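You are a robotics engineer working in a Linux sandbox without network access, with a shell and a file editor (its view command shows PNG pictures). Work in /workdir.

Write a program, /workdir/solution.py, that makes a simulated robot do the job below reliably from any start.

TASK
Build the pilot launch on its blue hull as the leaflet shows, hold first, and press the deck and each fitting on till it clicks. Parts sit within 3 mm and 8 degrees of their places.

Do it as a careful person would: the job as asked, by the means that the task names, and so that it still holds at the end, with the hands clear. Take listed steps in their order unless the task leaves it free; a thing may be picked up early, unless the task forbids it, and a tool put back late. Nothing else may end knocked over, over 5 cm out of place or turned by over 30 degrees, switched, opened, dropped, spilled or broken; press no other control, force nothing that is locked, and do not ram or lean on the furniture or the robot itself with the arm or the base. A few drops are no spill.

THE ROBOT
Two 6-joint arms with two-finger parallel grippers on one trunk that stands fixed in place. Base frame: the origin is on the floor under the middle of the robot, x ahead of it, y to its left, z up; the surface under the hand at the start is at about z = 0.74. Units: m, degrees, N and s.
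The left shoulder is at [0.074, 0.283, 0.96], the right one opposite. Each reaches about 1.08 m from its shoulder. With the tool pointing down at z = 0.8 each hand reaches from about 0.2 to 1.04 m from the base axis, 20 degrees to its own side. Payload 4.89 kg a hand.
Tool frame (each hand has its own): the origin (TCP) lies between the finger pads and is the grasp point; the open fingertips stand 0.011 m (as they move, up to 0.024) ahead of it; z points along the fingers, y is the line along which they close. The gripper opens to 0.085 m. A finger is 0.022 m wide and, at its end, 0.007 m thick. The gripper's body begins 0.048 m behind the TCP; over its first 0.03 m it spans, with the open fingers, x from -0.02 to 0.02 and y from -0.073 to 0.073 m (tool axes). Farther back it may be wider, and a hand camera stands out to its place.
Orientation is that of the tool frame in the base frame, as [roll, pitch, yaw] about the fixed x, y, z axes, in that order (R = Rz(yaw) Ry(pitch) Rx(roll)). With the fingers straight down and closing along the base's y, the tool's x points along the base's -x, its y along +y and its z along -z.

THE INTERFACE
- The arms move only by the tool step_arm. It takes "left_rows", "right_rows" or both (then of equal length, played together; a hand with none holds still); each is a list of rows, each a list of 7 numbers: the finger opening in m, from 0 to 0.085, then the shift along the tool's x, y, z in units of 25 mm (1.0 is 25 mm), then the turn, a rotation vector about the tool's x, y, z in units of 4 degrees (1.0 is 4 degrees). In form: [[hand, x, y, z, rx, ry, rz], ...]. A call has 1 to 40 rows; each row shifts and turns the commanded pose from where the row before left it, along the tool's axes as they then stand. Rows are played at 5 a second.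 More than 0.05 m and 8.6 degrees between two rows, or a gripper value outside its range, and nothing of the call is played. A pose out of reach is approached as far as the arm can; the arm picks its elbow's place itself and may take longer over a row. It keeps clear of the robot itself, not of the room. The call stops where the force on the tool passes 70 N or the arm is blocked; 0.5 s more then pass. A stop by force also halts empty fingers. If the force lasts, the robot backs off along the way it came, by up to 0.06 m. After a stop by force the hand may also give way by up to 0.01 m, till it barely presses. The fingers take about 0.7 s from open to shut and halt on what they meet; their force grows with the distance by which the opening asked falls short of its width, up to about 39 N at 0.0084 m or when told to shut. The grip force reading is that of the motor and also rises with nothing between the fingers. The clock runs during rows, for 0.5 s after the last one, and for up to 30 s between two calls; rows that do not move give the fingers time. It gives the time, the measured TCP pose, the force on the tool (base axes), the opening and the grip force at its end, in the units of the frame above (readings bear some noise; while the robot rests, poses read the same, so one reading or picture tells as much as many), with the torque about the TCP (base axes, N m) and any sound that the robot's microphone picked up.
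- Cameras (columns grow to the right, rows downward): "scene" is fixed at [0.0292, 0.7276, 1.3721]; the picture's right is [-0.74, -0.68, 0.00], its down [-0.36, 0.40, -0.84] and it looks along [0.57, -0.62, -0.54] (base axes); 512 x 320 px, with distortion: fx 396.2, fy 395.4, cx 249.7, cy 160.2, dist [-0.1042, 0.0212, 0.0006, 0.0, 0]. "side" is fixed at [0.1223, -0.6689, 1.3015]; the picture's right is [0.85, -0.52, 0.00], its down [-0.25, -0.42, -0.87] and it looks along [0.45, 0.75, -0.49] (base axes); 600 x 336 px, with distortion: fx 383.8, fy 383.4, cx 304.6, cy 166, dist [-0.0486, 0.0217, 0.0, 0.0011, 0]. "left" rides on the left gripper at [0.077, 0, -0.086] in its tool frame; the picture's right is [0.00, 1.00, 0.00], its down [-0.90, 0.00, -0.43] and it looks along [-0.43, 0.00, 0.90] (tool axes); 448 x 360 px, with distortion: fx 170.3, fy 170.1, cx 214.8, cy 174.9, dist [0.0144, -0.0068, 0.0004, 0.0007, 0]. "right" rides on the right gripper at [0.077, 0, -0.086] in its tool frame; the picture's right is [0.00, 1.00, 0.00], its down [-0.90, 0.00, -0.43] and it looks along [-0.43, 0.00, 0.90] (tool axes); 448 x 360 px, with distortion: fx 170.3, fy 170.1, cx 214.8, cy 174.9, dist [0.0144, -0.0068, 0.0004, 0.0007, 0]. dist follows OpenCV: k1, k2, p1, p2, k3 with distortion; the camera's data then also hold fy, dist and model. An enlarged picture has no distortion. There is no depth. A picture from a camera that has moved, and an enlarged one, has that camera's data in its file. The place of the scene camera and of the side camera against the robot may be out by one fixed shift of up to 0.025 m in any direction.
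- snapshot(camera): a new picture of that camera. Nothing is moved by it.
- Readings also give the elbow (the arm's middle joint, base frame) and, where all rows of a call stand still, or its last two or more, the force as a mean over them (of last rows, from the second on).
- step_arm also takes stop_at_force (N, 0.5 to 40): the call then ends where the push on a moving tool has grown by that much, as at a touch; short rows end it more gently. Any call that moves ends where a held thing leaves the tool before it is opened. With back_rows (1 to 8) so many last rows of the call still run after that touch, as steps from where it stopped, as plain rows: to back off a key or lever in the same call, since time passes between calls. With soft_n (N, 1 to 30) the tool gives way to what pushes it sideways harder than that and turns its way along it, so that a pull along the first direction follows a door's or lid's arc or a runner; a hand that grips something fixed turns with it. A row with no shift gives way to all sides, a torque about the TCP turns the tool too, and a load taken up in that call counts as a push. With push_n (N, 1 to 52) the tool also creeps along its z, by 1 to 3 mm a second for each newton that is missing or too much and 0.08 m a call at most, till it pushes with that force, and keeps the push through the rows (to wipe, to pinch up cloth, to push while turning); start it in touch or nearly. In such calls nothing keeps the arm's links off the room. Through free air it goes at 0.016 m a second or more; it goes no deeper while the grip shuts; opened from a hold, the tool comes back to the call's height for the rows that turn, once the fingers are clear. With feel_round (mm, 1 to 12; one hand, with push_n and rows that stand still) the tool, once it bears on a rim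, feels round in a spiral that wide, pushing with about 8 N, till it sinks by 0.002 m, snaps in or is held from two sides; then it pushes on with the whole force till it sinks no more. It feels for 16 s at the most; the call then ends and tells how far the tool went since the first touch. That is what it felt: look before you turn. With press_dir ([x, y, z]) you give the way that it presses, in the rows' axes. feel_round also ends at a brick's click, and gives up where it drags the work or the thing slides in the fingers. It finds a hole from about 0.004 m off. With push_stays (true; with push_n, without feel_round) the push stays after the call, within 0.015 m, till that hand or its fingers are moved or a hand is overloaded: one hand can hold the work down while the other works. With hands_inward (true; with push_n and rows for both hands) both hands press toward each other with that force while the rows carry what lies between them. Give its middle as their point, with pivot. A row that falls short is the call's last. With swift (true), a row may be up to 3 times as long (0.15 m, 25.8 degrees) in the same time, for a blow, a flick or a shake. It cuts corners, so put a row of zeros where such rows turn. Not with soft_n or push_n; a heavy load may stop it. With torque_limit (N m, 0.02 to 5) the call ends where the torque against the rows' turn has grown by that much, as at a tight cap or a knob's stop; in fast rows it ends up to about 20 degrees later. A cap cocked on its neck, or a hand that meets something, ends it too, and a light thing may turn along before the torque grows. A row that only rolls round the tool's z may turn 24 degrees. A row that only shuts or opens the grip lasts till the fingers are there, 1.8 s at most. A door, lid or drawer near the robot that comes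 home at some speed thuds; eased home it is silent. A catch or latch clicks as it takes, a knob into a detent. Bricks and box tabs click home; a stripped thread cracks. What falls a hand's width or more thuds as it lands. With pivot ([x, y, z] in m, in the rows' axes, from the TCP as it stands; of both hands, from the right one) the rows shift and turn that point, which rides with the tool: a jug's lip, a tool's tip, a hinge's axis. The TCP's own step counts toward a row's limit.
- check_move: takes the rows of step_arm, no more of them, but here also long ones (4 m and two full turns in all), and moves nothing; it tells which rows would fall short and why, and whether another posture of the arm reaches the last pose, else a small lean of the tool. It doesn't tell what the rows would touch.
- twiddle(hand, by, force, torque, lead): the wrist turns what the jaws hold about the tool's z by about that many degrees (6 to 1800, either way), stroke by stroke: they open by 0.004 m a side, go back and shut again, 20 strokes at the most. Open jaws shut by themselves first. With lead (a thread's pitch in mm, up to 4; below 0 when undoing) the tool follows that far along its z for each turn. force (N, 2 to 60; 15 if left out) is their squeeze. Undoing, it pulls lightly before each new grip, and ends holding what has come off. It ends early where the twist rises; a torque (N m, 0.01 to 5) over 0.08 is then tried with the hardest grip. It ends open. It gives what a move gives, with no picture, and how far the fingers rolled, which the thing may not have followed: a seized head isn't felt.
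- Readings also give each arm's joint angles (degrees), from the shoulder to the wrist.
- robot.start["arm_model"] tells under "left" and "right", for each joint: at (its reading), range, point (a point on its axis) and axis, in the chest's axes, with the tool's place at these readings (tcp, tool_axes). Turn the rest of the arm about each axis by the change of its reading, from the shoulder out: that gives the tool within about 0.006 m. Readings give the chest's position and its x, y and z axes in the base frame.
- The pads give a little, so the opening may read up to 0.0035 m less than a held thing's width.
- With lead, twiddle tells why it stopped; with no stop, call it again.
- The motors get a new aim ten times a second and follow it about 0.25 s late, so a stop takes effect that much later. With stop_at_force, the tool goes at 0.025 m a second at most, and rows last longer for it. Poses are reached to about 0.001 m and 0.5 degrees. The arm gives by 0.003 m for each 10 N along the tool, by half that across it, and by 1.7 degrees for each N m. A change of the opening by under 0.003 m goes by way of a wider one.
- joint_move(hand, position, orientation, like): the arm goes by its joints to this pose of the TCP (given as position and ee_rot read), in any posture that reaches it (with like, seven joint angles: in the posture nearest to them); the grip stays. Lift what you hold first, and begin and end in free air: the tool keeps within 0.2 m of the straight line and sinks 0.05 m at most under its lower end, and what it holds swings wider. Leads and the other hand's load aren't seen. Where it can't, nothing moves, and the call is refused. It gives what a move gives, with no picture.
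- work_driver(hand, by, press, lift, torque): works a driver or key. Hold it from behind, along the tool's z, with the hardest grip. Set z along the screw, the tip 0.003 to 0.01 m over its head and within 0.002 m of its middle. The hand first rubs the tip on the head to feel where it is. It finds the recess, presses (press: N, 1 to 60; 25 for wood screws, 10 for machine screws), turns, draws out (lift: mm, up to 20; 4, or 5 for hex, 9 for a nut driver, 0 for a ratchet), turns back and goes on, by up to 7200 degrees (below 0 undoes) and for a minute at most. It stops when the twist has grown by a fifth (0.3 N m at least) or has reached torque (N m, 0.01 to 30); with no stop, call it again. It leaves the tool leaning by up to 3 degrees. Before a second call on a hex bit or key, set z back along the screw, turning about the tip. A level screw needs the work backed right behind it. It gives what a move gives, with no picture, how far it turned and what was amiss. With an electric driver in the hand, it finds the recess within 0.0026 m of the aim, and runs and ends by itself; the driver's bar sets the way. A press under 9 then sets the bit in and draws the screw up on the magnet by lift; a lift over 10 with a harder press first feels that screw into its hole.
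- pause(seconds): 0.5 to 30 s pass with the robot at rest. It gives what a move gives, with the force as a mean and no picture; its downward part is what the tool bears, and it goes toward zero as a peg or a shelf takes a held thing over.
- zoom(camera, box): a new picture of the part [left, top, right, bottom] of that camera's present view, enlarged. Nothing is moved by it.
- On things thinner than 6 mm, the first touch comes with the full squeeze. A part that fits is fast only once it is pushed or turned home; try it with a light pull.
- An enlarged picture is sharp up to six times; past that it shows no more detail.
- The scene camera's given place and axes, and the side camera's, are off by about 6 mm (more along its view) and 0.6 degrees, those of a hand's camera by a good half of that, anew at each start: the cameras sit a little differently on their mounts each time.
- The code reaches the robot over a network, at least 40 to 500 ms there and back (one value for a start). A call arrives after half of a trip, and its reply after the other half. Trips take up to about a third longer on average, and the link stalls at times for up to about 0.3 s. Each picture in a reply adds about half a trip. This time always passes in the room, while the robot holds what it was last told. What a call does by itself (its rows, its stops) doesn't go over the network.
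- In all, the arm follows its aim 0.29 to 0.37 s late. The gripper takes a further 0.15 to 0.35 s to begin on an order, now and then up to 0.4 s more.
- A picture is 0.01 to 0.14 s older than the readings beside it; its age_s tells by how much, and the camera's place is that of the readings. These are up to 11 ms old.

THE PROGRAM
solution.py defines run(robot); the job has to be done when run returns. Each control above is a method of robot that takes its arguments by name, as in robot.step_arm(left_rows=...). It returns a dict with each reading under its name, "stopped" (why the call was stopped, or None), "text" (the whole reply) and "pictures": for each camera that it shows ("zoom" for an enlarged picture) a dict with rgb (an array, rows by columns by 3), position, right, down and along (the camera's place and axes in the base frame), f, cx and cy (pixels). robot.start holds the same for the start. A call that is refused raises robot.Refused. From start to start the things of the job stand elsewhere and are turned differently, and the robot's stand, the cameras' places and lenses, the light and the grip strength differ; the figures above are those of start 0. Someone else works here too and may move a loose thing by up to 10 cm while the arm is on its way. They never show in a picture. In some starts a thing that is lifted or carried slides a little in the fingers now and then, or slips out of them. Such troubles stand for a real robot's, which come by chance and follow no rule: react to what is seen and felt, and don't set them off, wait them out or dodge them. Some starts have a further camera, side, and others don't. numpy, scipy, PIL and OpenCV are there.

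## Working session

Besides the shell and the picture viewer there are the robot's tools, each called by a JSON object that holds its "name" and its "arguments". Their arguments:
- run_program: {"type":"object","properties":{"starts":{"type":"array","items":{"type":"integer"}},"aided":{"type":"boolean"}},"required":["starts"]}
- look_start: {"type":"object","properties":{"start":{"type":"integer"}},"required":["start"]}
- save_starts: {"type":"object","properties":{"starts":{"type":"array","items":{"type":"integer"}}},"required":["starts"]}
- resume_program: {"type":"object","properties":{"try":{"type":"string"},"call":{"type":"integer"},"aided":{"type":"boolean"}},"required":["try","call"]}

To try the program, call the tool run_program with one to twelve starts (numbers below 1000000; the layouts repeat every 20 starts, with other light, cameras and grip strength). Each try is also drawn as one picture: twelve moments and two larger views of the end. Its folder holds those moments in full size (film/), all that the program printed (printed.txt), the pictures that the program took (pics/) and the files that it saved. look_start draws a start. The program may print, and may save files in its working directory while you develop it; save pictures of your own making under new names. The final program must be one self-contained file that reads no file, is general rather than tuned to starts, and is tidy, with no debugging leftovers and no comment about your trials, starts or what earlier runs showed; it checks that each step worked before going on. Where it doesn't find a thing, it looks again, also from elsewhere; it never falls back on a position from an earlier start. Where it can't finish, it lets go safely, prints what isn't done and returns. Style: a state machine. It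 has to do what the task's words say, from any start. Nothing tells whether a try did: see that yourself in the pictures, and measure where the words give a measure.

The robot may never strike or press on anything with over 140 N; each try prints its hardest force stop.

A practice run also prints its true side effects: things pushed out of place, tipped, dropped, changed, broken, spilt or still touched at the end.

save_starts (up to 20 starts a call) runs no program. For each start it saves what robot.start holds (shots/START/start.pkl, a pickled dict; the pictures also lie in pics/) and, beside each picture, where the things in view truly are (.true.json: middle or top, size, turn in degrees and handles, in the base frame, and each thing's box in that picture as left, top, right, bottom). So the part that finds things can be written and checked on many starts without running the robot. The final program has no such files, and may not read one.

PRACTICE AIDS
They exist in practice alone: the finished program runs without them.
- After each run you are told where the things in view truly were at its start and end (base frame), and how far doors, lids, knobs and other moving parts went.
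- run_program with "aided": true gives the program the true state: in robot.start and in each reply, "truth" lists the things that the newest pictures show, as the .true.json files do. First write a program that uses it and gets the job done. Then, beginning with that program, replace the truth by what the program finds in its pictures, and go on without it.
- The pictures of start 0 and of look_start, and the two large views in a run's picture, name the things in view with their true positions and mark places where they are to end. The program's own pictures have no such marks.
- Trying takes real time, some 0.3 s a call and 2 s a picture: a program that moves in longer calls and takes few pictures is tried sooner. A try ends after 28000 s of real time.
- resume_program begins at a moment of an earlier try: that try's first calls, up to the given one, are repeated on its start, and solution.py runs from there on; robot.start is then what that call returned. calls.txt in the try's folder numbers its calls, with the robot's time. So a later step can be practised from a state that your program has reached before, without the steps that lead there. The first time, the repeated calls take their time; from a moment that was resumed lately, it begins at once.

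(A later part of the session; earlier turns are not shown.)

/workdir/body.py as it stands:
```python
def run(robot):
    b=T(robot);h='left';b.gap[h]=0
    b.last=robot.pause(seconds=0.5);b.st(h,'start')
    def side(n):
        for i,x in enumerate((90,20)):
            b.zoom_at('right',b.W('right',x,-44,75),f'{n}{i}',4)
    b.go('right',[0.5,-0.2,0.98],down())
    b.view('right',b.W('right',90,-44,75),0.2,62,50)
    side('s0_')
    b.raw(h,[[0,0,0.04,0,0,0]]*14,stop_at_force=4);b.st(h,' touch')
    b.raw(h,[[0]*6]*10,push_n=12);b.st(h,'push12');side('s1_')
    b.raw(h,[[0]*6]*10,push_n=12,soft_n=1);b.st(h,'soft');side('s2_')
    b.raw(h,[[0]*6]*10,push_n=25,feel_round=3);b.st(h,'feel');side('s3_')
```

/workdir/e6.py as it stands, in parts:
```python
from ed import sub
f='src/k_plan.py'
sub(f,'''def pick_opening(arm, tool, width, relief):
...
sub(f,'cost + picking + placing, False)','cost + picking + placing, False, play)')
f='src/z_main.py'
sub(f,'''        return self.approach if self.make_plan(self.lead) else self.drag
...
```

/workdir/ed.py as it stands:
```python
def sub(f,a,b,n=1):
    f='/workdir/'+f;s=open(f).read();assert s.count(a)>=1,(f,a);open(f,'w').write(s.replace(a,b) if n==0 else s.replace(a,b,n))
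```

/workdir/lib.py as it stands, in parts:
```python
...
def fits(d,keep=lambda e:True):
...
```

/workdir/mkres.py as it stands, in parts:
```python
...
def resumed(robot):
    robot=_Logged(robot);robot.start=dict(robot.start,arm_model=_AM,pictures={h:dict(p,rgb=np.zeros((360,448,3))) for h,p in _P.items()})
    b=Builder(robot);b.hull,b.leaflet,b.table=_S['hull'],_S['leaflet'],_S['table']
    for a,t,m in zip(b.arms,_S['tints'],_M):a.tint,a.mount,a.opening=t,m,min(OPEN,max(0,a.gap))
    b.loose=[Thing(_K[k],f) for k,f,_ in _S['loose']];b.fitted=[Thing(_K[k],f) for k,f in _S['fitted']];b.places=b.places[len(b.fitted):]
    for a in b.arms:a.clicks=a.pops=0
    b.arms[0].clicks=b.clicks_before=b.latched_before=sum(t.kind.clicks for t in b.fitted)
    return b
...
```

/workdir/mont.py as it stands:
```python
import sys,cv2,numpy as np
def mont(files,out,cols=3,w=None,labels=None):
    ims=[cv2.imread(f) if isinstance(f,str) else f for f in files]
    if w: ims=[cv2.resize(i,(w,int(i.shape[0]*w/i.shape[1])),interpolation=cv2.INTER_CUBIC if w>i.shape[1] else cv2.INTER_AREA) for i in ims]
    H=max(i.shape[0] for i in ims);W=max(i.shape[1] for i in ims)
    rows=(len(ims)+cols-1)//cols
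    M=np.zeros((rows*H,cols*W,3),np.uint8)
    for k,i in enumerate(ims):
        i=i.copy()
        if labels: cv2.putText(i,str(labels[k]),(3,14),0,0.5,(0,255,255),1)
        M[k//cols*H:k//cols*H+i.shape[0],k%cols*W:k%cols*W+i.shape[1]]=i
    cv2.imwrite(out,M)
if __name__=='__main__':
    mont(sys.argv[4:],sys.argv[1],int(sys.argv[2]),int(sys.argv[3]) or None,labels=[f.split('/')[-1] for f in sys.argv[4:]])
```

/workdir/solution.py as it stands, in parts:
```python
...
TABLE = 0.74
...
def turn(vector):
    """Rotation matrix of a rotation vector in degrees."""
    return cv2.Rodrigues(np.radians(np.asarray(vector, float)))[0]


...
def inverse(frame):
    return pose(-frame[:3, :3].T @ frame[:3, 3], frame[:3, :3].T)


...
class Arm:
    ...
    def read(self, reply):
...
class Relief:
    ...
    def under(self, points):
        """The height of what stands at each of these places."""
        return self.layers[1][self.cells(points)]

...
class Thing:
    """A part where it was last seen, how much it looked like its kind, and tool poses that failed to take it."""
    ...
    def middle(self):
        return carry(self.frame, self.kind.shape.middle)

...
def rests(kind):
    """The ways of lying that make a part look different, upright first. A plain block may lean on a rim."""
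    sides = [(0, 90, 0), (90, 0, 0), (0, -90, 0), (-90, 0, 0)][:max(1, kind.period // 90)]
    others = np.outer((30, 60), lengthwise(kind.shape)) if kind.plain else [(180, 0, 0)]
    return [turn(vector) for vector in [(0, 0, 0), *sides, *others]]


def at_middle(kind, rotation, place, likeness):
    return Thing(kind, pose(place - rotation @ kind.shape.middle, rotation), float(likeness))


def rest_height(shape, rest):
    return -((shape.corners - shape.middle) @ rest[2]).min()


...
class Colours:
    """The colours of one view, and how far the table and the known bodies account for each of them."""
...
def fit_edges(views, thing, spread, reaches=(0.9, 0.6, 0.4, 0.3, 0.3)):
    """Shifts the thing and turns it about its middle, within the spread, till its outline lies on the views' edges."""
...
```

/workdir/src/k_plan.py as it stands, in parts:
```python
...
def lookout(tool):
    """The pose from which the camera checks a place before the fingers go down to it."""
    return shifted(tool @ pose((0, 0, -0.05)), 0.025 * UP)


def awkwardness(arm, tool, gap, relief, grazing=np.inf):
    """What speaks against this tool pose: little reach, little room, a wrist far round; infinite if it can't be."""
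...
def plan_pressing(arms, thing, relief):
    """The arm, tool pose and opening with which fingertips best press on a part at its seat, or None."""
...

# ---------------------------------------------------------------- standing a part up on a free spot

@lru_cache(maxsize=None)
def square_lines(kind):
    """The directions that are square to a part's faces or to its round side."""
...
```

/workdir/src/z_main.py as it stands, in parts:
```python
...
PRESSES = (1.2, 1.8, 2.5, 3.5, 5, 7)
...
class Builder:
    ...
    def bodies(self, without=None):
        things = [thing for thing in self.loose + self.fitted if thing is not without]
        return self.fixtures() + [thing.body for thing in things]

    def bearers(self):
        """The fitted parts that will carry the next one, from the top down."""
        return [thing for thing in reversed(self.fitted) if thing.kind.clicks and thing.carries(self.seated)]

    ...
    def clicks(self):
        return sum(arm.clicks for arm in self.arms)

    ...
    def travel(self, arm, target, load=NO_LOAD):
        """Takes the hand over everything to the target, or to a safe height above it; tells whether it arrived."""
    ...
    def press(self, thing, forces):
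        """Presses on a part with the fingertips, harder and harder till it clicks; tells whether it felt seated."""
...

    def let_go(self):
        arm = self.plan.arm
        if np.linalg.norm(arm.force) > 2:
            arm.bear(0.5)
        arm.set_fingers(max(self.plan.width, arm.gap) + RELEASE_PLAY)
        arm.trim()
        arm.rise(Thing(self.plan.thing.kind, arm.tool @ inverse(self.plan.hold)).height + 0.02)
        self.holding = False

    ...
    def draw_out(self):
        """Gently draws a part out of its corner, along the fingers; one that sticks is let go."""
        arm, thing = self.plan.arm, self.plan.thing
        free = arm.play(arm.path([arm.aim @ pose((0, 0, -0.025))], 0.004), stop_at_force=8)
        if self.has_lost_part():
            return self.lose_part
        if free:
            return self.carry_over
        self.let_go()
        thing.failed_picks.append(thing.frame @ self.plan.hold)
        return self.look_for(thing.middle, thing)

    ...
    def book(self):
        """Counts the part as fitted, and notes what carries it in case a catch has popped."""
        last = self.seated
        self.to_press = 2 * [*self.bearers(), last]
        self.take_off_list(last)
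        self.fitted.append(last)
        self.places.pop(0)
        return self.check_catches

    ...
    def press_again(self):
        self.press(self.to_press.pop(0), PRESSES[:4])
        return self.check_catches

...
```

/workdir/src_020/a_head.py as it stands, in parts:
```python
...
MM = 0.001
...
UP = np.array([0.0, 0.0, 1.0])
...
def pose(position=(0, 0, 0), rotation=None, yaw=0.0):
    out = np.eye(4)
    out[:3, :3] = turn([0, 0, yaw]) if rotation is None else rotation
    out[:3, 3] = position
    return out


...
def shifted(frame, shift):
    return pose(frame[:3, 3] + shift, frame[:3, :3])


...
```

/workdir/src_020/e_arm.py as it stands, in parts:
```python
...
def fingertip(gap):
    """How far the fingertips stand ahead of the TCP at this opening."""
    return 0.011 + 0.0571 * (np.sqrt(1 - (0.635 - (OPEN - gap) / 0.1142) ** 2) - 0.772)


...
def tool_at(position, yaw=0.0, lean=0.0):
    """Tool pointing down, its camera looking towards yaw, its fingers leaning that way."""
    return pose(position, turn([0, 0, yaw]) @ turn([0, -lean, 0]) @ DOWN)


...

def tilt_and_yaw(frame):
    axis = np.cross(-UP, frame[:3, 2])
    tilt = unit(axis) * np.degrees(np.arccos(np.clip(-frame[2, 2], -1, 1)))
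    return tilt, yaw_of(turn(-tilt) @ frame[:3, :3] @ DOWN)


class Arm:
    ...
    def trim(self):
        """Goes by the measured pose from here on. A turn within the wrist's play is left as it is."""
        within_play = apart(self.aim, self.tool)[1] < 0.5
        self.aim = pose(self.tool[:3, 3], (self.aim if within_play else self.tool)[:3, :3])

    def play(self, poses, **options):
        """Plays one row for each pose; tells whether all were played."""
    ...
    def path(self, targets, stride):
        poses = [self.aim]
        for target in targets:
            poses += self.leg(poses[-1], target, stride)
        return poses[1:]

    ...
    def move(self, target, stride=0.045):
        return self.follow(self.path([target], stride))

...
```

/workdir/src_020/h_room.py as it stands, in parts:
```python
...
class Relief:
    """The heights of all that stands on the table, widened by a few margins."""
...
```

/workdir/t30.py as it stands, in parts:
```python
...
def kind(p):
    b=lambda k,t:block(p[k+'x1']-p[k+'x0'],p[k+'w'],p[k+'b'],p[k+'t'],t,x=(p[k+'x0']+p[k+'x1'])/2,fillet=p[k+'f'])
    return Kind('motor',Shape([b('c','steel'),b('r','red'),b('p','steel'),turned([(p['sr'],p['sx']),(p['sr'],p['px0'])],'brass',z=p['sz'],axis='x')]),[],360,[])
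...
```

```bash
cd /workdir && cat src/j_fit.py src/d_view.py src/g_tone.py
```

```text
# ---------------------------------------------------------------- measuring parts by their edges

@dataclass
class Match:
    """A thing, and the share of its outline that lies on edges of the pictures."""
    thing: Thing
    met: float = 0.0

    def worth(self, pictures, relief):
        """How well edges and colours fit. It counts against a pose that it is sunk in the table or has no support."""
        thing = self.thing
        colouring = likeness(pictures, thing.kind.shape, thing.frame[:3, :3], thing.middle[None])[0]
        sunk, afloat = TABLE - thing.bottom, relief.headroom(carry(thing.frame, cloud(thing.kind.shape)))[1]
        return self.met + 1.5 * colouring - 0.08 * max(0, sunk / MM - 1.5) - 0.2 * np.clip(afloat / MM - 1, 0, 2)


def surroundings(thing, margin):
    return carry(thing.frame, box_corners(thing.kind.shape.low - margin, thing.kind.shape.high + margin))


def pixels_per_mm(view, thing):
    return MM * view.f / np.linalg.norm(view.eye - thing.middle)


def edge_grain(view, blur):
    """How strongly the picture changes across, diagonally and down, each from 0 to 1."""
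    across, down = (cv2.Sobel(view.smooth, -1, dx, 1 - dx, ksize=1) / 2 for dx in (1, 0))
    grain = np.dstack([(a * b).sum(2) for a, b in ((across, across), (across, down), (down, down))])
    return cv2.GaussianBlur(grain / (grain[..., :1] + grain[..., 2:] + 0.03 ** 2), (0, 0), blur)


def sample(image, view, points):
    return cv2.remap(image, view.project(points).astype(np.float32), None, cv2.INTER_LINEAR)


def scan_edges(views, thing, yaws, shifts, blur, most):
    """For each yaw, the thing so shifted that its outline runs best along the views' edges; the best of them first.

    The edges are blurred by so many mm, and so many points of the outline are used at most.
    """
    grains, found = [edge_grain(view, blur * pixels_per_mm(view, thing)) for view in views], []
    for yaw in yaws:
        frame, scores = turned_about(thing.frame, thing.middle, yaw * UP), np.zeros(len(shifts))
        for view, grain in zip(views, grains):
            outline = view.outline(thing.kind.shape, frame, whole=len(views) > 1)
            points, _, normals, lengths = (part[::1 + len(part) // most] for part in outline)
            if len(points) >= 8:
                weights = normals[:, [0, 0, 1]] * normals[:, [0, 1, 1]] * (1, 2, 1) * lengths[:, None] / lengths.sum()
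                scores += (sample(grain, view, points + shifts[:, None]) * weights).sum((1, 2))
        found.append((-scores.max(), Thing(thing.kind, shifted(frame, shifts[scores.argmax()]))))
    return [thing for _, thing in sorted(found, key=by_cost)]


def fit_edges(views, thing, spread, reaches=(0.9, 0.6, 0.4, 0.3, 0.3)):
    """Shifts the thing and turns it about its middle, within the spread, till its outline lies on the views' edges."""
    total, spread, pivot = np.zeros(6), np.array(spread, float) + 1e-7, pose(thing.middle)
    held, per_mm = inverse(pivot) @ thing.frame, np.mean([pixels_per_mm(view, thing) for view in views])
    for reach in reaches:
        moved = pivot @ twist(total)
        measures = [view.measure(thing.kind.shape, moved @ held, max(reach * per_mm, 1.2)) for view in views]
        points, pulls, offsets, clear, lengths = map(np.concatenate, zip(*measures))
        if len(points) < 8 * len(views):
            return Match(thing)
        total += robust_step(leverage(points, pulls, moved), offsets, clear * lengths / 10,
                             max(0.7 * reach * per_mm, 1), spread, total)
    met = np.average((np.abs(offsets) < max(0.4 * per_mm, 1)) * np.minimum(2 * clear, 1), weights=lengths)
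    return Match(Thing(thing.kind, pivot @ twist(total) @ held), met)


def fit_resting(view, thing, reach):
    """Place and yaw of a part that keeps its height and tilt, no point of it farther than reach from the thing's."""
    steps = np.arange(-reach, reach + 1e-9, 0.7 * MM)
    seed, *_ = scan_edges([view], thing, np.degrees(steps / thing.kind.shape.radius) if thing.has_yaw else [0],
                          np.array([(x, y, 0) for x in steps for y in steps]), 0.25, 160)
    return fit_edges([view], seed, (0.002, 0.002, 0, 0, 0, 4 * thing.has_yaw))


def pinpoint(view, tint, thing):
    """The thing's pose as a close view shows it near where it was last seen; None if it is gone."""
    colours, seeds = Colours(view, tint), [thing]
    if thing.upright:
        seeds.append(colours.best_pose(thing.kind, thing.frame[:3, :3], thing.middle))
    match = max((fit_resting(view, seed, 0.006) for seed in seeds), key=lambda match: match.met)
    if thing.upright and thing.kind.period == 360:
        rival = fit_resting(view, match.thing.reversed(), 0.002)
        match = rival if outdoes([colours], rival.thing, match.thing) else match
    shown = match.met > 0.4 and share_in_tone([colours], match.thing) > min(0.3, 1 - match.met)
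    return match.thing.frame if shown else None


def shows_print(view, thing):
    """Whether the view has the fine edges of print along the middle of the thing's top."""
    strip = carry(thing.frame, np.linspace((-0.015, 0, 0), (0.015, 0, 0), 30) + thing.kind.shape.high * UP)
    grain = sample(edge_grain(view, pixels_per_mm(view, thing)), view, strip[None])[0, :, ::2].sum(1)
    return unit(view.eye - strip[15]) @ thing.frame[:3, 2] > 0.2 and np.mean(grain * view.shows(strip)) > 0.25


def top_told(views, block):
    """The plain block with its top where the print is, if it has any, and otherwise as far up as can be."""
    twin = at_middle(block.kind, block.frame[:3, :3] @ turn([180, 0, 0]), block.middle, 1)
    lower, upper = sorted((block, twin), key=lambda thing: thing.frame[2, 2])
    return lower if block.kind.printed and not any(shows_print(view, upper) for view in views) else upper


def settle(views, match):
    """Stands a part that is all but on end exactly so; rolls a round one till its y is level."""
    kind = match.thing.kind
    thing = match.thing = top_told(views, match.thing) if kind.plain else match.thing
    if thing.on_end:
        flip = 0 if thing.upright else 180
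        place = thing.middle - UP * (thing.middle[2] - kind.shape.middle[2] - TABLE) * (thing.bottom < TABLE + 0.003)
        thing = at_middle(kind, turn([0, 0, yaw_of(thing.frame)]) @ turn([flip, 0, 0]), place, 1)
        return fit_edges(views, thing, (0.002, 0.002, 0.002 * (thing.bottom > TABLE + MM), 0, 0, 4 * thing.has_yaw))
    if not kind.period:
        thing.frame = thing.frame @ pose(yaw=np.degrees(np.arctan2(thing.frame[2, 1], thing.frame[2, 0])))
    return match


def seeds_by_colour(pictures, kind, rest, relief):
    found = [polish(pictures, thing, [0]) for colours in pictures
             for thing in colours.candidates(kind, rest, relief) if thing.likeness > 0.15]
    if not found:
        return []
    best = polish(pictures, max(found, key=lambda thing: thing.likeness), [0, 0, 0])
    seeds = [best, best.reversed()][:1 + (kind.period == 360 or not best.on_end)]
    return seeds + [polish(pictures, seed, (25, 18, 12, 8, 5)) for seed in seeds]


def seeds_by_edges(views, guess, rest, relief):
    """Poses round the guess that its edges suggest, for a part that has the colour of what it lies on."""
    kind, places = guess.kind, guess.middle + 3 * MM * lattice(12, 12, 0)
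    places[:, 2] = relief.under(places) + rest_height(kind.shape, rest)
    shifts = (places + 3 * MM * lattice(0, 0, 2)[:, None]).reshape(-1, 3) - guess.middle
    return scan_edges(views, at_middle(kind, rest, guess.middle, 1), rest_yaws(kind, rest, 12), shifts, 1.2, 50)[:2]


def seeds_by_turning(thing):
    """The thing flipped about its main body, and rolled about its length as when it leans on something."""
    vectors = np.vstack([180 * np.eye(3), np.outer(range(30, 360, 40), lengthwise(thing.kind.shape))])
    return [Thing(thing.kind, turned_about(thing.frame, thing.core, thing.frame[:3, :3] @ one)) for one in vectors]


def locate(views, tint, guess, relief, least_worth):
    """The part of the guess's kind that views from all round show, however it lies; None if they show none."""
    def rated(seeds):
        matches = [fit_edges(views, seed, (0.003,) * 3 + (10,) * 3, (2, 1.5, 1.2, 0.9, 0.6, 0.4, 0.3, 0.3))
                   for seed in seeds]
        return [(-match.worth(pictures, relief) - 0.05 * match.thing.upright, match) for match in matches]

    pictures, kind = [Colours(view, tint) for view in views], guess.kind
    ranking = rated([guess])
    for rest in rests(kind):
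        ranking += rated(seeds_by_colour(pictures, kind, rest, relief) + seeds_by_edges(views, guess, rest, relief))
    for _ in range(2 if kind.period else 0):
        ranking += rated(seeds_by_turning(min(ranking, key=by_cost)[1].thing))
    (least, best), *others = sorted(ranking, key=by_cost)
    for cost, rival in others:
        if cost < least + 0.15 and rival.met > 0.45 and outdoes(pictures, rival.thing, best.thing):
            best = rival
    best = settle(views, best)
    worthy = best.worth(pictures, relief) > least_worth + 3 * max(0, 0.45 - best.met)
    return best.thing if worthy and share_in_tone(pictures, best.thing) > 0.4 else None


def is_there(views, tint, thing):
    match = fit_edges(views, thing, (0.002, 0.002, 0, 0, 0, 4), (2, 1.2, 0.6, 0.4, 0.3))
    return match.met > 0.45 and share_in_tone([Colours(view, tint) for view in views], match.thing) > 0.4


def slide_between(before, after, thing):
    """How far a held thing, given as the first view shows it, has slid down by the second; how well both agree."""
    points, _, normals, _ = before.outline(thing.kind.shape, thing.frame)
    if len(points) < 8:
        return 0.0, 0.0
    across = normals @ before.frame[:3, :2].T
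    band = np.vstack([points + offset * across for offset in np.linspace(-1.5, 1.5, 11) * MM])[None]
    slides = np.arange(-3, 12, 0.25) * MM
    moved = carry(after.tool @ inverse(before.tool), band) - slides[:, None, None] * UP
    then, now = (sample(edge_grain(view, 0.15 * pixels_per_mm(before, thing)), view, place)[..., ::2].sum(-1)
                 for view, place in ((before, band), (after, moved)))
    agreement = unit(now - now.mean(1, keepdims=True)) @ unit(then[0] - then.mean())
    best = (agreement - 0.01 * np.abs(slides) / MM).argmax()
    return slides[best], agreement[best]
# ---------------------------------------------------------------- pictures

CAMERA = pose((0.077, 0, -0.086), np.column_stack([(0, 1, 0), unit(np.array([-0.9028, 0, -0.43])),
                                                    unit(np.array([-0.43, 0, 0.9028]))]))


class View:
    """An enlarged picture of a hand camera, with the camera's place and the known bodies that it may show."""

    def __init__(self, picture, tool, mount, bodies=()):
        self.tool, self.frame, self.bodies = tool, tool @ CAMERA @ mount, list(bodies)
        self.f, self.centre = picture["f"], np.array([picture["cx"], picture["cy"]])
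        self.rgb = np.asarray(picture["rgb"])
        self.size = np.array(self.rgb.shape[1::-1])
        root = np.sqrt(self.rgb.astype(np.float32) + 12)
        self.smooth = cv2.GaussianBlur(root / root.mean(), (0, 0), 0.9)

    @property
    def eye(self):
        return self.frame[:3, 3]

    def project(self, points):
        local = (np.asarray(points) - self.eye) @ self.frame[:3, :3]
        return self.centre + self.f * local[..., :2] / np.maximum(local[..., 2:], 1e-3)

    def on_level(self, pixels, height):
        """Where the rays through these pixels meet a level plane."""
        local = (np.asarray(pixels, float) - self.centre) / self.f
        rays = local @ self.frame[:3, :2].T + self.frame[:3, 2]
        return self.eye + rays * (height - self.eye[2]) / np.minimum(rays[..., 2:], -1e-3)

    def inside(self, pixels, margin=2):
        return ((pixels >= margin) & (pixels <= self.size - 1 - margin)).all(-1)

    def shows(self, points, margin=2):
        shown = self.inside(self.project(points), margin)
        for shape, frame in self.bodies:
            if shown.any():
                back = inverse(frame)
                shown[shown] = ~shape.hides(carry(back, points[shown]), carry(back, self.eye))
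        return shown

    def paint(self, bodies):
        """The depth and the tone of these bodies at each pixel; the bare table is left infinitely deep."""
        depths, tones = np.full(self.size[::-1], np.inf, np.float32), np.zeros(self.size[::-1], np.uint8)
        for shape, frame in bodies:
            camera = inverse(frame) @ self.frame
            for solid in shape.solids:
                corners = carry(frame, solid.corners)
                planes = solid.planes[solid.planes @ camera[:, 3] > 0] @ camera
                if ((corners - self.eye) @ self.frame[:3, 2]).min() < 0.01 or not len(planes):
                    continue
                border = cv2.convexHull(self.project(corners).round().astype(np.int32))
                rows, columns = np.nonzero(cv2.fillConvexPoly(np.zeros_like(tones), border, 1))
                slopes = (np.column_stack([columns, rows]) - self.centre) / self.f @ planes[:, :2].T + planes[:, 2]
                depth = (planes[:, 3] / np.maximum(-slopes, 1e-6)).max(1)
                nearer = depth < depths[rows, columns]
                pixels = rows[nearer], columns[nearer]
                depths[pixels], tones[pixels] = depth[nearer], TONE_NUMBER[solid.tone]
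        return depths, tones

    def outline(self, shape, frame, whole=False):
        """The shape's edge points, whole or as far as they show; their pixels, normals and lengths in pixels."""
        points, directions, lengths = shape.outline(carry(inverse(frame), self.eye))
        points, directions = carry(frame, points), directions @ frame[:3, :3].T
        keep = slice(None) if whole else self.shows(points)
        points, directions, lengths = points[keep], directions[keep], lengths[keep]
        pixels = self.project(points)
        steps = self.project(points + directions * lengths[:, None]) - pixels
        return points, pixels, unit(steps) @ np.array([[0, -1.0], [1.0, 0]]), np.linalg.norm(steps, axis=1)

    def edge_offsets(self, pixels, normals, reach):
        """Offset along each normal to the most likely edge within reach pixels, and how clear that edge is."""
        half = int(2.5 * reach) + 3
        steps = np.arange(-half, half + 1.0)
        line = pixels[:, None] + steps[None, :, None] * normals[:, None]
        sideways = normals[:, None, ::-1] * (1.5, -1.5)
        profile = sum(cv2.remap(self.smooth, (line + k * sideways).astype(np.float32), None, cv2.INTER_LINEAR,
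                                borderMode=cv2.BORDER_REPLICATE) for k in (-1, 0, 1)) / 3
        slope = np.linalg.norm(profile[:, 2:] - profile[:, :-2], axis=2) / 2
        before, here, after = slope[:, :-2], slope[:, 1:-1], slope[:, 2:]
        place = steps[2:-2] + (0.5 * (before - after) / np.minimum(before - 2 * here + after, -1e-9)).clip(-1, 1)
        clear = ((here >= before) & (here > after)) * here ** 2 / (here ** 2 + 0.03 ** 2)
        best = (clear * np.sqrt(here) * np.exp(-0.5 * (place / reach) ** 2)).argmax(1)
        rows = np.arange(len(pixels))
        return place[rows, best], clear[rows, best]

    def measure(self, shape, frame, reach):
        """Edge points, how their pixel offsets change as they move, these offsets, their clearness and lengths."""
        points, pixels, normals, lengths = self.outline(shape, frame)
        if not len(points):
            return points, points, lengths, lengths, lengths
        offsets, clear = self.edge_offsets(pixels, normals, reach)
        depth = (points - self.eye) @ self.frame[:3, 2]
        local = np.column_stack([self.f * normals, -((pixels - self.centre) * normals).sum(1)])
        return points, local @ self.frame[:3, :3].T / depth[:, None], offsets, clear, lengths


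def leverage(points, pulls, frame):
    """How the offsets of edge points change with a twist about the frame's axes."""
    axes = frame[:3, :3]
    return np.hstack([pulls @ axes, np.radians(np.cross(points - frame[:3, 3], pulls) @ axes)])


def robust_step(rows, offsets, weights, scale, spread, so_far):
    """Least-squares step that discounts outliers and keeps the total change within its likely spread."""
    step = np.zeros(rows.shape[1])
    for width in (2.0, 1.4, 1.0, 0.7, 0.7):
        trust = weights / (1 + ((offsets - rows @ step) / (width * scale)) ** 2) ** 2
        scaled = rows * spread
        normal = scaled.T @ (scaled * trust[:, None]) + np.eye(len(spread))
        step = spread * np.linalg.solve(normal, scaled.T @ (trust * offsets) - so_far / spread)
    return step




# ---------------------------------------------------------------- colours

# Each tone: its tolerance in tint, and a chain of (redness, blueness, brightness) against the bare table.
TONES = {
    "wood": (0.035, [(0, 0, 0.05), (0, 0, -0.1), (0.01, 0, -0.5)]),
    "plank": (0.03, [(0.07, -0.1, -0.1), (0.11, -0.19, -0.2), (0.1, -0.15, -0.55)]),
    "dark": (0.045, [(-0.04, 0.07, -1.8), (-0.08, 0.15, -1.0), (-0.11, 0.22, -0.75), (-0.11, 0.22, -0.25)]),
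    "glass": (0.07, [(-0.1, 0.17, -0.3), (0.01, -0.02, -0.55), (0.05, 0.05, -0.8), (0.0, 0.05, -1.5)]),
    "lead": (0.04, [(-0.05, 0.1, -1.2), (-0.11, 0.21, -0.6), (-0.13, 0.25, -0.05)]),
    "grey": (0.04, [(-0.1, 0.19, -0.5), (-0.13, 0.23, 0.1)]),
    "white": (0.04, [(-0.06, 0.12, -0.35), (-0.1, 0.17, 0.25), (-0.1, 0.17, 0.6)]),
    "steel": (0.045, [(0, 0, -0.3), (-0.04, 0.07, -0.9), (-0.1, 0.17, -0.2), (-0.12, 0.2, 0.6)]),
    "red": (0.1, [(0.25, 0.15, 0.0), (0.5, 0.08, -0.5), (0.95, 0.02, -0.8), (0.25, 0.08, -0.9)]),
    "orange": (0.07, [(0.2, 0.15, 0.05), (0.5, -0.1, -0.3), (0.85, -0.7, -0.6), (0.65, -0.35, -0.8), (0.5, -0.35, -0.4),
                      (0.55, -0.85, -0.55)]),
    "brass": (0.06, [(-0.02, -0.15, 0.45), (0.1, -0.5, 0.1), (0.15, -0.55, -0.4), (0.26, -0.85, -0.8),
                     (0.1, -0.3, -0.85)]),
    "yellow": (0.08, [(0.05, -0.35, 0.0), (0.1, -0.8, -0.25), (0.1, -1.3, -0.4), (0.12, -0.8, -0.65)]),
    "green": (0.09, [(-0.25, 0.1, 0.25), (-0.5, -0.06, -0.15), (-0.9, -0.28, -0.55), (-0.45, -0.15, -0.95)]),
    "blue": (0.09, [(-0.14, 0.42, -0.15), (-0.3, 0.72, -0.3), (-0.2, 0.6, -1.0), (-0.1, 0.35, -0.9)]),
    "mint": (0.045, [(-0.31, 0.08, 0.2), (-0.34, 0.06, -0.25), (-0.28, 0.04, -0.8)]),
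    "navy": (0.07, [(-0.02, 0.1, -1.8), (-0.08, 0.35, -1.1), (-0.08, 0.2, -0.5)]),
    "hold": (0.04, [(-0.1, 0.17, -0.7), (-0.14, 0.21, -0.2), (-0.14, 0.21, 0.4)]),
    "any": (9.0, [(0, 0, -2.0), (0, 0, 0.8)]),
}
TONE_NUMBER = {name: number for number, name in enumerate(TONES)}
PALETTE_LOW, PALETTE_STEP, PALETTE_SIZE = np.array([-1.1, -1.4, -2.0]), np.array([0.02, 0.025, 0.1]), (112, 96, 28)


def tone_table():
    """How well each colour of the palette passes for each tone, from 0 to 255."""
    palette = (np.indices(PALETTE_SIZE).reshape(3, -1).T * PALETTE_STEP + PALETTE_LOW).astype(np.float32)
    table = []
    for tolerance, chain in TONES.values():
        scale = np.array([tolerance, tolerance, 0.12], np.float32)
        colours, links = palette / scale, np.array(chain, np.float32) / scale
        nearest = np.inf
        for a, b in zip(links, links[1:]):
            share = ((colours - a) @ (b - a) / ((b - a) @ (b - a))).clip(0, 1)
            miss = colours - a - share[:, None] * (b - a)
            nearest = np.minimum(nearest, np.einsum("nk,nk->n", miss, miss))
        table.append((255 / (1 + (nearest / 4) ** 2)).astype(np.uint8))
    return np.array(table)


TONE_TABLE = tone_table()


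def log_colours(rgb):
    """Redness, blueness and brightness of each pixel on log scales."""
    red, green, blue = np.moveaxis(np.log(cv2.GaussianBlur(rgb.astype(np.float32), (0, 0), 0.7) + 12), -1, 0)
    return np.dstack([red - green, blue - green, (red + green + blue) / 3])


def wood_tint(views):
    """The commonest tint in one camera's pictures of the table."""
    tints = np.vstack([log_colours(view.rgb)[::3, ::3, :2].reshape(-1, 2) for view in views])
    counts, reds, blues = np.histogram2d(*tints.T, [np.arange(-0.1, 0.4, 0.005), np.arange(-0.6, 0.0, 0.005)])
    i, j = np.unravel_index(ndimage.gaussian_filter(counts, 4).argmax(), counts.shape)
    return np.array([reds[i], blues[j]], np.float32) + 0.0025


def against_wood(rgb, tint):
    """Log colours less the table's tint and the brightness of the bare table nearby."""
    colours = log_colours(rgb)
    colours[..., :2] -= tint
    coarse = colours[::4, ::4]
    wood = np.exp(-0.5 * ((coarse[..., 0] / 0.025) ** 2 + (coarse[..., 1] / 0.04) ** 2))
    light = np.full(wood.shape, np.percentile(coarse[..., 2], 70), np.float32)
    for width in (30, 8):
        weight = wood * np.exp(-0.5 * ((coarse[..., 2] - light) / 0.4) ** 2)
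        light += (cv2.GaussianBlur(weight * (coarse[..., 2] - light), (0, 0), width)
                  / (cv2.GaussianBlur(weight, (0, 0), width) + 0.02))
    colours[..., 2] -= cv2.resize(light, colours.shape[1::-1])
    return colours


def palette_numbers(rgb, tint):
    steps = np.round((against_wood(rgb, tint) - PALETTE_LOW) / PALETTE_STEP).astype(np.int32)
    return np.ravel_multi_index(tuple(np.moveaxis(steps, -1, 0)), PALETTE_SIZE, mode="clip").astype(np.int32)
```

```bash
cd /workdir && cp -r src src_021 && python3 - <<'EOF'
from ed import sub
sub('src/k_plan.py','''

# ---------------------------------------------------------------- standing a part up on a free spot
''','''

def plan_side_push(arms, thing, relief):
    """For a part whose top is covered: the arm and the pose of its shut fingers, slanting against a side; or None."""
    grip = thing.kind.grips[0]
    corner = tool_at(np.array([0, -grip.width, grip.low + grip.high]) * MM / 2, 90, 45)
    tools = [thing.frame @ pose(yaw=yaw) @ corner @ pose((0.011, 0, -fingertip(0))) for yaw in (0, 180)]
    cost, arm, tool = min(((awkwardness(arm, backed(tool, 0.02), 0, relief), arm, tool)
                           for arm, tool in product(arms, tools)), key=by_cost)
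    return (arm, tool) if cost < np.inf else None


# ---------------------------------------------------------------- standing a part up on a free spot
''')
sub('src/k_plan.py','shifted(tool @ pose((0, 0, -0.05)), 0.025 * UP)','shifted(backed(tool, 0.05), 0.025 * UP)')
sub('src/e_arm.py','''def tilt_and_yaw(frame):''','''def backed(tool, distance):
    """The tool pose drawn back along its fingers."""
    return tool @ pose((0, 0, -distance))


def tilt_and_yaw(frame):''')
sub('src/z_main.py','arm.path([arm.aim @ pose((0, 0, -0.025))], 0.004)','arm.path([backed(arm.aim, 0.025)], 0.004)')
sub('src/z_main.py','''    def let_go(self):''','''    def push_side(self, arm, tool):
        """Pushes down at a slant on the side of a part, harder and harder till it clicks."""
        arm.opening, clicks = 0, self.clicks()
        if self.travel(arm, backed(tool, 0.03)) and arm.move(backed(tool, 0.03), 0.02):
            arm.play(arm.path([backed(tool, 0.009)], 0.002), stop_at_force=3)
            for force in PRESSES[:4]:
                arm.trim()
                if self.clicks() == clicks:
                    arm.play(arm.path([backed(tool, -0.005)], 0.0004), stop_at_force=force)
            arm.trim()
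            arm.move(backed(tool, 0.03), 0.01)

    def let_go(self):''')
sub('src/z_main.py','''        """Counts the part as fitted, and notes what carries it in case a catch has popped."""
        last = self.seated
        self.to_press = 2 * [*self.bearers(), last]
''','''        """Counts the part as fitted. In case a catch has popped, it notes what carries the part and stands near it."""
        last = self.seated
        stack = [*self.bearers(), last]
        others = sorted((thing for thing in self.fitted if thing.kind.clicks and thing not in stack),
                        key=lambda thing: np.linalg.norm(thing.middle - last.middle))
        self.to_press = stack + others + stack
''')
sub('src/z_main.py','''        self.press(self.to_press.pop(0), PRESSES[:4])
        return self.check_catches''','''        thing, relief = self.to_press.pop(0), Relief(self.bodies())
        if plan_pressing(self.arms, thing, relief):
            self.press(thing, PRESSES[:4])
        elif pushing := plan_side_push(self.arms, thing, relief):
            self.push_side(*pushing)
        return self.check_catches''')
EOF
cat t43.py; cat lib.py; python3 --version
```

```text
# replay locate records of runs directly. usage: t43.py part parts glob
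from lib import *
import lib,time
part,parts=map(int,sys.argv[1:3]);got=[]
_s=lib.settle
def s2(views,m):got[:]=[_s(views,m)];return got[0]
lib.settle=s2
for d in sorted(sum((glob.glob('runs/'+g) for g in sys.argv[3:]),[]))[part::parts]:
  for e in fits(d,lambda e:e['fn']=='locate' and e['views'] and K[e['kind']].period and not (e['kind']=='deck' and 'start2' in d)):
    R=Relief(e['views'][0].bodies[1:])
    t0=time.time();t=locate(e['views'],e['tint'],Thing(e['k'],e['frame']),R,0.8);b=got[0];P=[Colours(v,e['tint']) for v in e['views']]
    print(e['run'],e['view'].n,e['kind'].replace(' ','_'),'old',int(bool(e['out'])),'new',int(bool(t)),'met %.2f worth %.2f tone %.2f'%(b.met,b.worth(P,R),share_in_tone(P,b.thing)),(b.thing.middle*1e3).round(),b.thing.frame[2,:3].round(2),'%.0fs'%(time.time()-t0),'%.0f'%np.degrees(np.arccos(np.clip(e['out'][0][:3,2]@b.thing.frame[:3,2],-1,1))) if e['out'] else '',flush=True)
import glob,pickle,sys,os
_here=os.path.dirname(os.path.abspath(__file__))
exec(compile(''.join(open(f).read() for f in sorted(glob.glob(_here+'/src/[a-y]_*.py'))),'SRC','exec'))
np.set_printoptions(precision=4,suppress=True,linewidth=160)
from mont import mont
def draw(view,items,scale=2,crop=None):
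    im=cv2.resize(np.ascontiguousarray(view.rgb[:,:,::-1]),None,fx=scale,fy=scale,interpolation=cv2.INTER_CUBIC)
    allp=[]
    for shape,frame in items:
        _,px,_,_=view.outline(shape,frame)
        for p in px:
            q=(p+.5)*scale-.5;cv2.circle(im,(int(round(q[0])),int(round(q[1]))),1 if scale>1 else 0,(255,0,255),-1);allp.append(q)
    if crop and allp:
        c=((np.min(allp,0)+np.max(allp,0))/2).astype(int)
        im=cv2.getRectSubPix(im,(crop,crop),(float(c[0]),float(c[1])))
    return im
def dataset(start):
    f=sorted(glob.glob(f'{_here}/runs/01[012]_start{start}/data.pkl'))[-1]
    cal=pickle.load(open(_here+'/cal2.pkl','rb')) if os.path.exists(_here+'/cal2.pkl') else {}
    hull,out=pickle.load(open(f,'rb'));V=[]
    for tag,h,pic,tool,gap in out:
        v=View(pic,tool,cal[start][1][HANDS.index(h)] if start in cal else np.eye(4),[(gripper(gap),tool)]);v.tag=tag;v.hand=h;V.append(v)
    return (cal[start][0] if start in cal else hull),V
def bgr(v):return np.ascontiguousarray(v.rgb[:,:,::-1])

import json
NAMES={'steering servo':'servo','launch motor':'motor','launch battery':'battery','trim weight':'trim weight','main deck':'deck','deck bollard':'bollard','towing post':'towing post','anchor winch':'winch','launch cabin':'cabin','life raft':'life raft','mushroom vent':'vent','smoke stack':'smoke stack','wheelhouse':'wheelhouse','wheelhouse roof':'roof'}
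K={k.name:k for k in KIT}
STARTS=(0,2,5,6,7,10,13,15,17,19)
def truth(s):
    T={}
    for f in glob.glob(f'{_here}/shots/{s%20}/pics/*.true.json'):
        for t in json.load(open(f))['things']:
            if t['name'] in NAMES:
                k=K[NAMES[t['name']]];F=pose((*t['centre'][:2],TABLE),yaw=t['yaw'])
                T[k.name,tuple(t['centre'])]=(k,F@pose((-k.shape.middle[0],0,0)))
    return list(T.values())

def stream(f):
    f=open(f,'rb');out=[]
    while True:
        try:out.append(pickle.load(f))
        except Exception:return out
SH={k.name:k.shape for k in KIT};SH['HULL']=HULL;SH['LEAFLET']=LEAFLET
def fits(d,keep=lambda e:True):
    E=[e for e in stream(d+'/fits.pkl') if keep(e)]
    if not E:return []
    L=stream(d+'/log.pkl')
    for e in E:
        vs=[]
        for r in e['views']:
            v=View(L[r['n']][2]['pictures']['zoom'],r['tool'],np.eye(4),[(gripper(r['gap']),r['tool'])]+[(SH[n],f) for n,f in r['bodies']]);v.frame=r['cam'];v.n=r['n'];v.tint=r['tint'];vs.append(v)
        e['views']=vs;e['view']=vs[0] if vs else None;e['k']=K[e['kind']];e['run']=d[5:];e['tint']=vs[0].tint if vs else None
    return E
def cache(fn,keep=lambda e:True):
    E=[e for e in pickle.load(open(_here+'/cache_%s.pkl'%fn,'rb')) if keep(e)]
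    for e in E:
        vs=[]
        for r in e['views']:
            v=View(dict(rgb=r['rgb'],f=r['f'],cx=r['centre'][0],cy=r['centre'][1]),r['tool'],np.eye(4),[(gripper(r['gap']),r['tool'])]+[(SH[n],f) for n,f in r['bodies']]);v.frame=r['cam'];v.n=r['n'];v.tint=r['tint'];vs.append(v)
        e['views']=vs;e['view']=vs[0];e['k']=K[e['kind']];e['tint']=vs[0].tint;e['n']=vs[0].n
    return E
Python 3.13.15
```

```bash
cd /workdir && cat > dev/exp.py <<'EOF'
def run(robot):
    b=resumed(robot);b.arms[0].pops=1
    last=b.fitted.pop();b.places=[(last.kind,inverse(b.hull)@last.frame)]
    b.find_hull=b.book
    b.run()
EOF
python3 mkres.py 021_start33 594 dev/exp.py && python3 -c "import ast;ast.parse(open('solution.py').read())"; awk 'length>120' src/*.py
cat > t47.py <<'EOF'
# weight: upright against side-lying, both resting on the table
from lib import *
import lib
for d in sorted(sum((glob.glob('runs/'+g) for g in sys.argv[1:]),[])):
  for e in fits(d,lambda e:e['fn']=='locate' and e['views'] and e['kind']=='trim weight' and e['out']):
    t=Thing(e['k'],e['out'][0]);V=e['views'];R=Relief(V[0].bodies[1:]);P=[Colours(v,e['tint']) for v in V]
    yaw=np.degrees(np.arctan2(-t.frame[0,1],t.frame[1,1]));floor=R.under(t.middle[None])[0]
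    s='%s #%d up%s bottom %.1f floor %.1f'%(e['run'],V[0].n,t.frame[2,:3].round(2),(t.bottom-TABLE)*1e3,(floor-TABLE)*1e3)
    for rest in rests(t.kind)[:2]:
        a=at_middle(t.kind,turn([0,0,yaw])@rest,np.append(t.middle[:2],floor+rest_height(t.kind.shape,rest)),1)
        for sz in (0,0.002):
            m=fit_edges(V,a,(0.002,0.002,sz,0,0,4),(1.2,0.9,0.6,0.4,0.3,0.3))
            s+=' | met %.2f dz %.1f'%(m.met,(m.thing.bottom-floor)*1e3)
    print(s,flush=True)
EOF
python3 t47.py '017_*' '018_*' '019_*' '020_*' '021_*'
```

```text
Traceback (most recent call last):
  File "/workdir/t47.py", line 5, in <module>
    for e in fits(d,lambda e:e['fn']=='locate' and e['views'] and e['kind']=='trim weight' and e['out']):
             ~~~~^^^^^^^^^^^^^^^^^^^^^^^^^^^^^^^^^^^^^^^^^^^^^^^^^^^^^^^^^^^^^^^^^^^^^^^^^^^^^^^^^^^^^^^
  File "/workdir/lib.py", line 48, in fits
    L=stream(d+'/log.pkl')
  File "/workdir/lib.py", line 40, in stream
    f=open(f,'rb');out=[]
FileNotFoundError: [Errno 2] No such file or directory: 'runs/017_start3/log.pkl'
```

{"name": "resume_program", "arguments": {"try": "021_start33", "call": 594}}

```text
start 33: the program ran to its end; ended at 1245 s after 22 calls; force stops 0; side effects: none; picture: runs/028_start33/film.png
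truly, at the start (base frame, m): steering servo middle [0.532, 0.25, 0.753], turned 153.0 degrees; launch motor middle [0.709, 0.335, 0.75], turned 12.0 degrees; launch battery middle [0.655, 0.196, 0.75], turned 80.0 degrees; trim weight middle [0.891, 0.137, 0.748], turned -139.0 degrees; main deck middle [0.603, 0.008, 0.758], turned -76.0 degrees; deck bollard middle [0.652, 0.256, 0.75], turned 58.0 degrees; deck bollard middle [0.802, 0.178, 0.75], turned 80.0 degrees; deck bollard middle [0.71, 0.273, 0.75], turned 81.0 degrees; deck bollard middle [0.873, 0.013, 0.75], turned -93.0 degrees; towing post middle [0.628, -0.448, 0.753], turned 120.0 degrees; anchor winch middle [0.993, -0.388, 0.753], turned -122.0 degrees; launch cabin middle [0.704, -0.318, 0.756], turned 146.0 degrees; life raft middle [0.749, -0.432, 0.753], turned -128.0 degrees; mushroom vent middle [0.599, -0.305, 0.75], turned 51.0 degrees; smoke stack middle [0.979, -0.248, 0.757], turned -116.0 degrees; wheelhouse middle [0.851, -0.339, 0.756], turned -71.0 degrees
truly, at the end (base frame, m): steering servo middle [0.759, 0.021, 0.789], turned 90.0 degrees; launch motor middle [0.759, -0.022, 0.786], turned -90.0 degrees; launch battery middle [0.759, -0.084, 0.786], turned 90.0 degrees; trim weight middle [0.76, -0.133, 0.784], turned -90.0 degrees; main deck middle [0.76, -0.055, 0.829], turned -90.0 degrees; deck bollard middle [0.794, 0.092, 0.82], turned -17.0 degrees; deck bollard middle [0.725, -0.18, 0.82], turned 6.0 degrees; deck bollard middle [0.724, 0.092, 0.82], turned 6.0 degrees; deck bollard middle [0.795, -0.18, 0.82], turned 177.0 degrees; towing post middle [0.759, 0.072, 0.823], turned -165.0 degrees; anchor winch middle [0.76, -0.207, 0.823], turned -89.0 degrees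; launch cabin middle [0.76, -0.095, 0.837], turned -90.0 degrees; life raft middle [0.759, 0.029, 0.833], turned -90.0 degrees; mushroom vent middle [0.76, -0.064, 0.857], turned 130.0 degrees; smoke stack middle [0.76, -0.015, 0.857], turned -112.0 degrees; wheelhouse middle [0.76, -0.107, 0.863], turned -90.0 degrees
The pilot launch is built.
```

```bash
cd /workdir && cut -c1-170 runs/028_start33/events.txt | tail -22; python3 t47.py '018_*' '019_*' '020_*' '021_*'
```

```text
     #5 r 40 {'stop_at_force': 1.2} [760.4 -106.8 907.1] F [-0.9 -0.1 0.1] gap 31.9
     #6 r 18 {'stop_at_force': 1.2} [759.7 -106.4 906.6] F [0.2 0.1 -0.4] gap 31.9 stopped in row 5 (right hand): the force on the tool changed by as much as was asked; t
     #7 r 22 {'stop_at_force': 1.8} [761.1 -107.0 906.6] F [-0.2 -0.3 0.1] gap 31.9 stopped in row 5 (right hand): the force on the tool changed by as much as was asked; 
     #8 r 23 {'stop_at_force': 2.5} [760.0 -107.3 906.4] F [0.4 -0.5 0.5] gap 31.9 stopped in row 8 (right hand): the force on the tool changed by as much as was asked; t
     #9 r 22 {'stop_at_force': 3.5} [759.4 -106.6 906.5] F [0.1 -0.9 0.4] gap 31.9 stopped in row 10 (right hand): the force on the tool changed by as much as was asked; 
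     #10 r 5 {} [759.4 -106.8 936.5] F [-0.1 -0.3 -0.3] gap 31.9
1201s #10 check_catches 
1201s #10 press_again 
     PRESS wheelhouse NOWAY
     #11 r 20 {} [690.0 -108.2 892.4] F [0.3 -0.1 -0.1] gap 0.0
     #12 r 3 {} [692.7 -105.8 892.6] F [0.2 0.1 -0.1] gap 0.0
     #13 r 11 {'stop_at_force': 3} [707.7 -106.5 877.1] F [-0.6 0.6 -0.1] gap 0.0
     #14 r 32 {'stop_at_force': 1.2} [712.7 -106.6 871.5] F [-0.3 0.4 0.7] gap 0.0 stopped in row 23 (right hand): the force on the tool changed by as much as was asked; 
     #15 r 13 {'stop_at_force': 1.8} [712.4 -106.2 871.5] F [-1.0 -0.5 0.0] gap 0.0 heard: snap stopped in row 4 (right hand): the force on the tool changed by as much as
     #16 r 5 {} [691.0 -107.2 893.1] F [-0.5 0.2 0.1] gap 0.0
1219s #16 check_catches 
1219s #16 withdraw 
     #17 r 21 {} [454.6 -617.9 1078.7] F [-0.3 -0.3 0.0] gap 0.0
     #18 l 31 {} [629.8 -54.7 1010.4] F [-0.2 0.0 0.1] gap 85.2
     #20 l 29 {} [790.3 40.4 1073.9] F [-0.1 -0.1 -0.1] gap 85.2
     #22 l 23 {} [460.6 620.2 1080.8] F [-0.4 0.6 0.1] gap 85.2
1245s #22 report 
018_start21 #98 up[-0. -0.  1.] bottom -0.0 floor 0.0 | met 0.75 dz -0.0 | met 0.80 dz -0.5 | met 0.44 dz -0.0 | met 0.61 dz -2.4
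018_start26 #177 up[-0.99  0.    0.15] bottom 44.3 floor 76.2 | met 0.21 dz 0.0 | met 0.26 dz 0.6 | met 0.22 dz 0.0 | met 0.22 dz 0.4
018_start28 #96 up[0. 0. 1.] bottom -0.0 floor 0.0 | met 0.72 dz -0.0 | met 0.77 dz -0.7 | met 0.49 dz -0.0 | met 0.60 dz -2.2
019_start13 #132 up[ 0. -0.  1.] bottom 42.5 floor 42.6 | met 0.68 dz -0.0 | met 0.66 dz -0.1 | met 0.50 dz -0.0 | met 0.71 dz -1.7
019_start2 #97 up[ 0. -0.  1.] bottom -0.0 floor 0.0 | met 0.59 dz -0.0 | met 0.69 dz -1.2 | met 0.42 dz -0.0 | met 0.63 dz -2.7
019_start5 #97 up[-1.   -0.04  0.01] bottom -3.1 floor 0.0 | met 0.59 dz 0.0 | met 0.66 dz 0.4 | met 0.54 dz -0.0 | met 0.65 dz -1.8
020_start13 #108 up[0.15 0.01 0.99] bottom 32.7 floor 42.5 | met 0.29 dz -0.0 | met 0.52 dz -3.5 | met 0.31 dz 0.0 | met 0.34 dz 0.8
020_start13 #134 up[-0. -0.  1.] bottom -0.0 floor 0.0 | met 0.79 dz -0.0 | met 0.79 dz -0.0 | met 0.54 dz -0.0 | met 0.59 dz -2.0
020_start2 #115 up[-0.01  1.    0.03] bottom 35.9 floor 42.5 | met 0.21 dz 0.0 | met 0.21 dz -1.2 | met 0.19 dz -0.0 | met 0.20 dz -0.2
020_start2 #141 up[-1.   -0.    0.08] bottom -1.6 floor 0.0 | met 0.75 dz -0.0 | met 0.76 dz -0.1 | met 0.45 dz -0.0 | met 0.51 dz -2.1
020_start2 #168 up[-1.    0.03  0.01] bottom -0.4 floor 0.0 | met 0.48 dz 0.0 | met 0.53 dz 1.2 | met 0.79 dz 0.0 | met 0.79 dz 0.1
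020_start2 #193 up[0. 0. 1.] bottom 0.0 floor 0.0 | met 0.71 dz 0.0 | met 0.75 dz 0.7 | met 0.56 dz -0.0 | met 0.70 dz -1.5
020_start5 #99 up[ 0. -0.  1.] bottom 0.0 floor 0.0 | met 0.67 dz 0.0 | met 0.64 dz 0.2 | met 0.53 dz -0.0 | met 0.62 dz -1.1
020_start5 #125 up[-0.  0.  1.] bottom -0.0 floor 0.0 | met 0.94 dz -0.0 | met 0.95 dz -0.0 | met 0.61 dz -0.0 | met 0.75 dz -2.0
020_start9 #98 up[-1.   -0.01  0.04] bottom -1.4 floor 34.0 | met 0.12 dz -0.0 | met 0.13 dz -2.3 | met 0.07 dz -0.0 | met 0.09 dz -2.0
020_start9 #138 up[-0.  0.  1.] bottom -0.0 floor 0.0 | met 0.83 dz -0.0 | met 0.80 dz -0.1 | met 0.55 dz 0.0 | met 0.57 dz -2.3
021_start33 #97 up[-1.    0.    0.03] bottom -2.3 floor 0.0 | met 0.74 dz 0.0 | met 0.75 dz 0.1 | met 0.65 dz 0.0 | met 0.67 dz -1.8
021_start33 #122 up[-0.  0.  1.] bottom -0.0 floor 0.0 | met 0.76 dz -0.0 | met 0.76 dz 0.0 | met 0.56 dz 0.0 | met 0.56 dz -2.0
021_start36 #97 up[-0. -0.  1.] bottom -0.0 floor 0.0 | met 0.90 dz -0.0 | met 0.82 dz -0.4 | met 0.45 dz -0.0 | met 0.62 dz -2.3
021_start38 #98 up[-0. -0.  1.] bottom 0.0 floor 0.0 | met 0.67 dz 0.0 | met 0.70 dz 0.3 | met 0.51 dz -0.0 | met 0.63 dz -2.3
021_start41 #99 up[-0. -0.  1.] bottom 0.0 floor 0.0 | met 0.76 dz 0.0 | met 0.92 dz 0.7 | met 0.60 dz -0.0 | met 0.71 dz -1.4
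021_start42 #98 up[0. 0. 1.] bottom -0.0 floor 0.0 | met 0.82 dz -0.0 | met 0.74 dz -0.4 | met 0.43 dz -0.0 | met 0.62 dz -2.4
021_start44 #98 up[-1.   -0.01  0.  ] bottom -1.3 floor 0.0 | met 0.72 dz 0.0 | met 0.80 dz 0.6 | met 0.60 dz -0.0 | met 0.72 dz -1.1
021_start44 #121 up[-1.    0.01  0.  ] bottom -0.1 floor 0.0 | met 0.48 dz 0.0 | met 0.49 dz 1.0 | met 0.81 dz 0.0 | met 0.83 dz 0.2
021_start44 #146 up[-0. -0.  1.] bottom -0.0 floor 0.0 | met 0.86 dz -0.0 | met 0.84 dz -0.1 | met 0.60 dz 0.0 | met 0.67 dz -2.0
021_start44 #172 up[-0.98  0.02  0.22] bottom 35.3 floor 42.8 | met 0.42 dz 0.0 | met 0.43 dz 0.1 | met 0.36 dz 0.0 | met 0.33 dz 0.4
021_start44 #202 up[-1.   -0.01  0.  ] bottom 0.3 floor 0.0 | met 0.43 dz 0.0 | met 0.59 dz 1.7 | met 0.77 dz 0.0 | met 0.83 dz 0.5
021_start44 #227 up[-1.   -0.03  0.09] bottom -1.4 floor 0.0 | met 0.77 dz 0.0 | met 0.80 dz 0.3 | met 0.60 dz -0.0 | met 0.66 dz -1.8
021_start44 #251 up[-1.   -0.01  0.01] bottom 0.0 floor 0.0 | met 0.52 dz 0.0 | met 0.60 dz 1.4 | met 0.84 dz 0.0 | met 0.87 dz 0.2
021_start44 #275 up[-0.  0.  1.] bottom 0.0 floor 0.0 | met 0.83 dz 0.0 | met 0.84 dz 0.2 | met 0.57 dz 0.0 | met 0.64 dz -1.7
```

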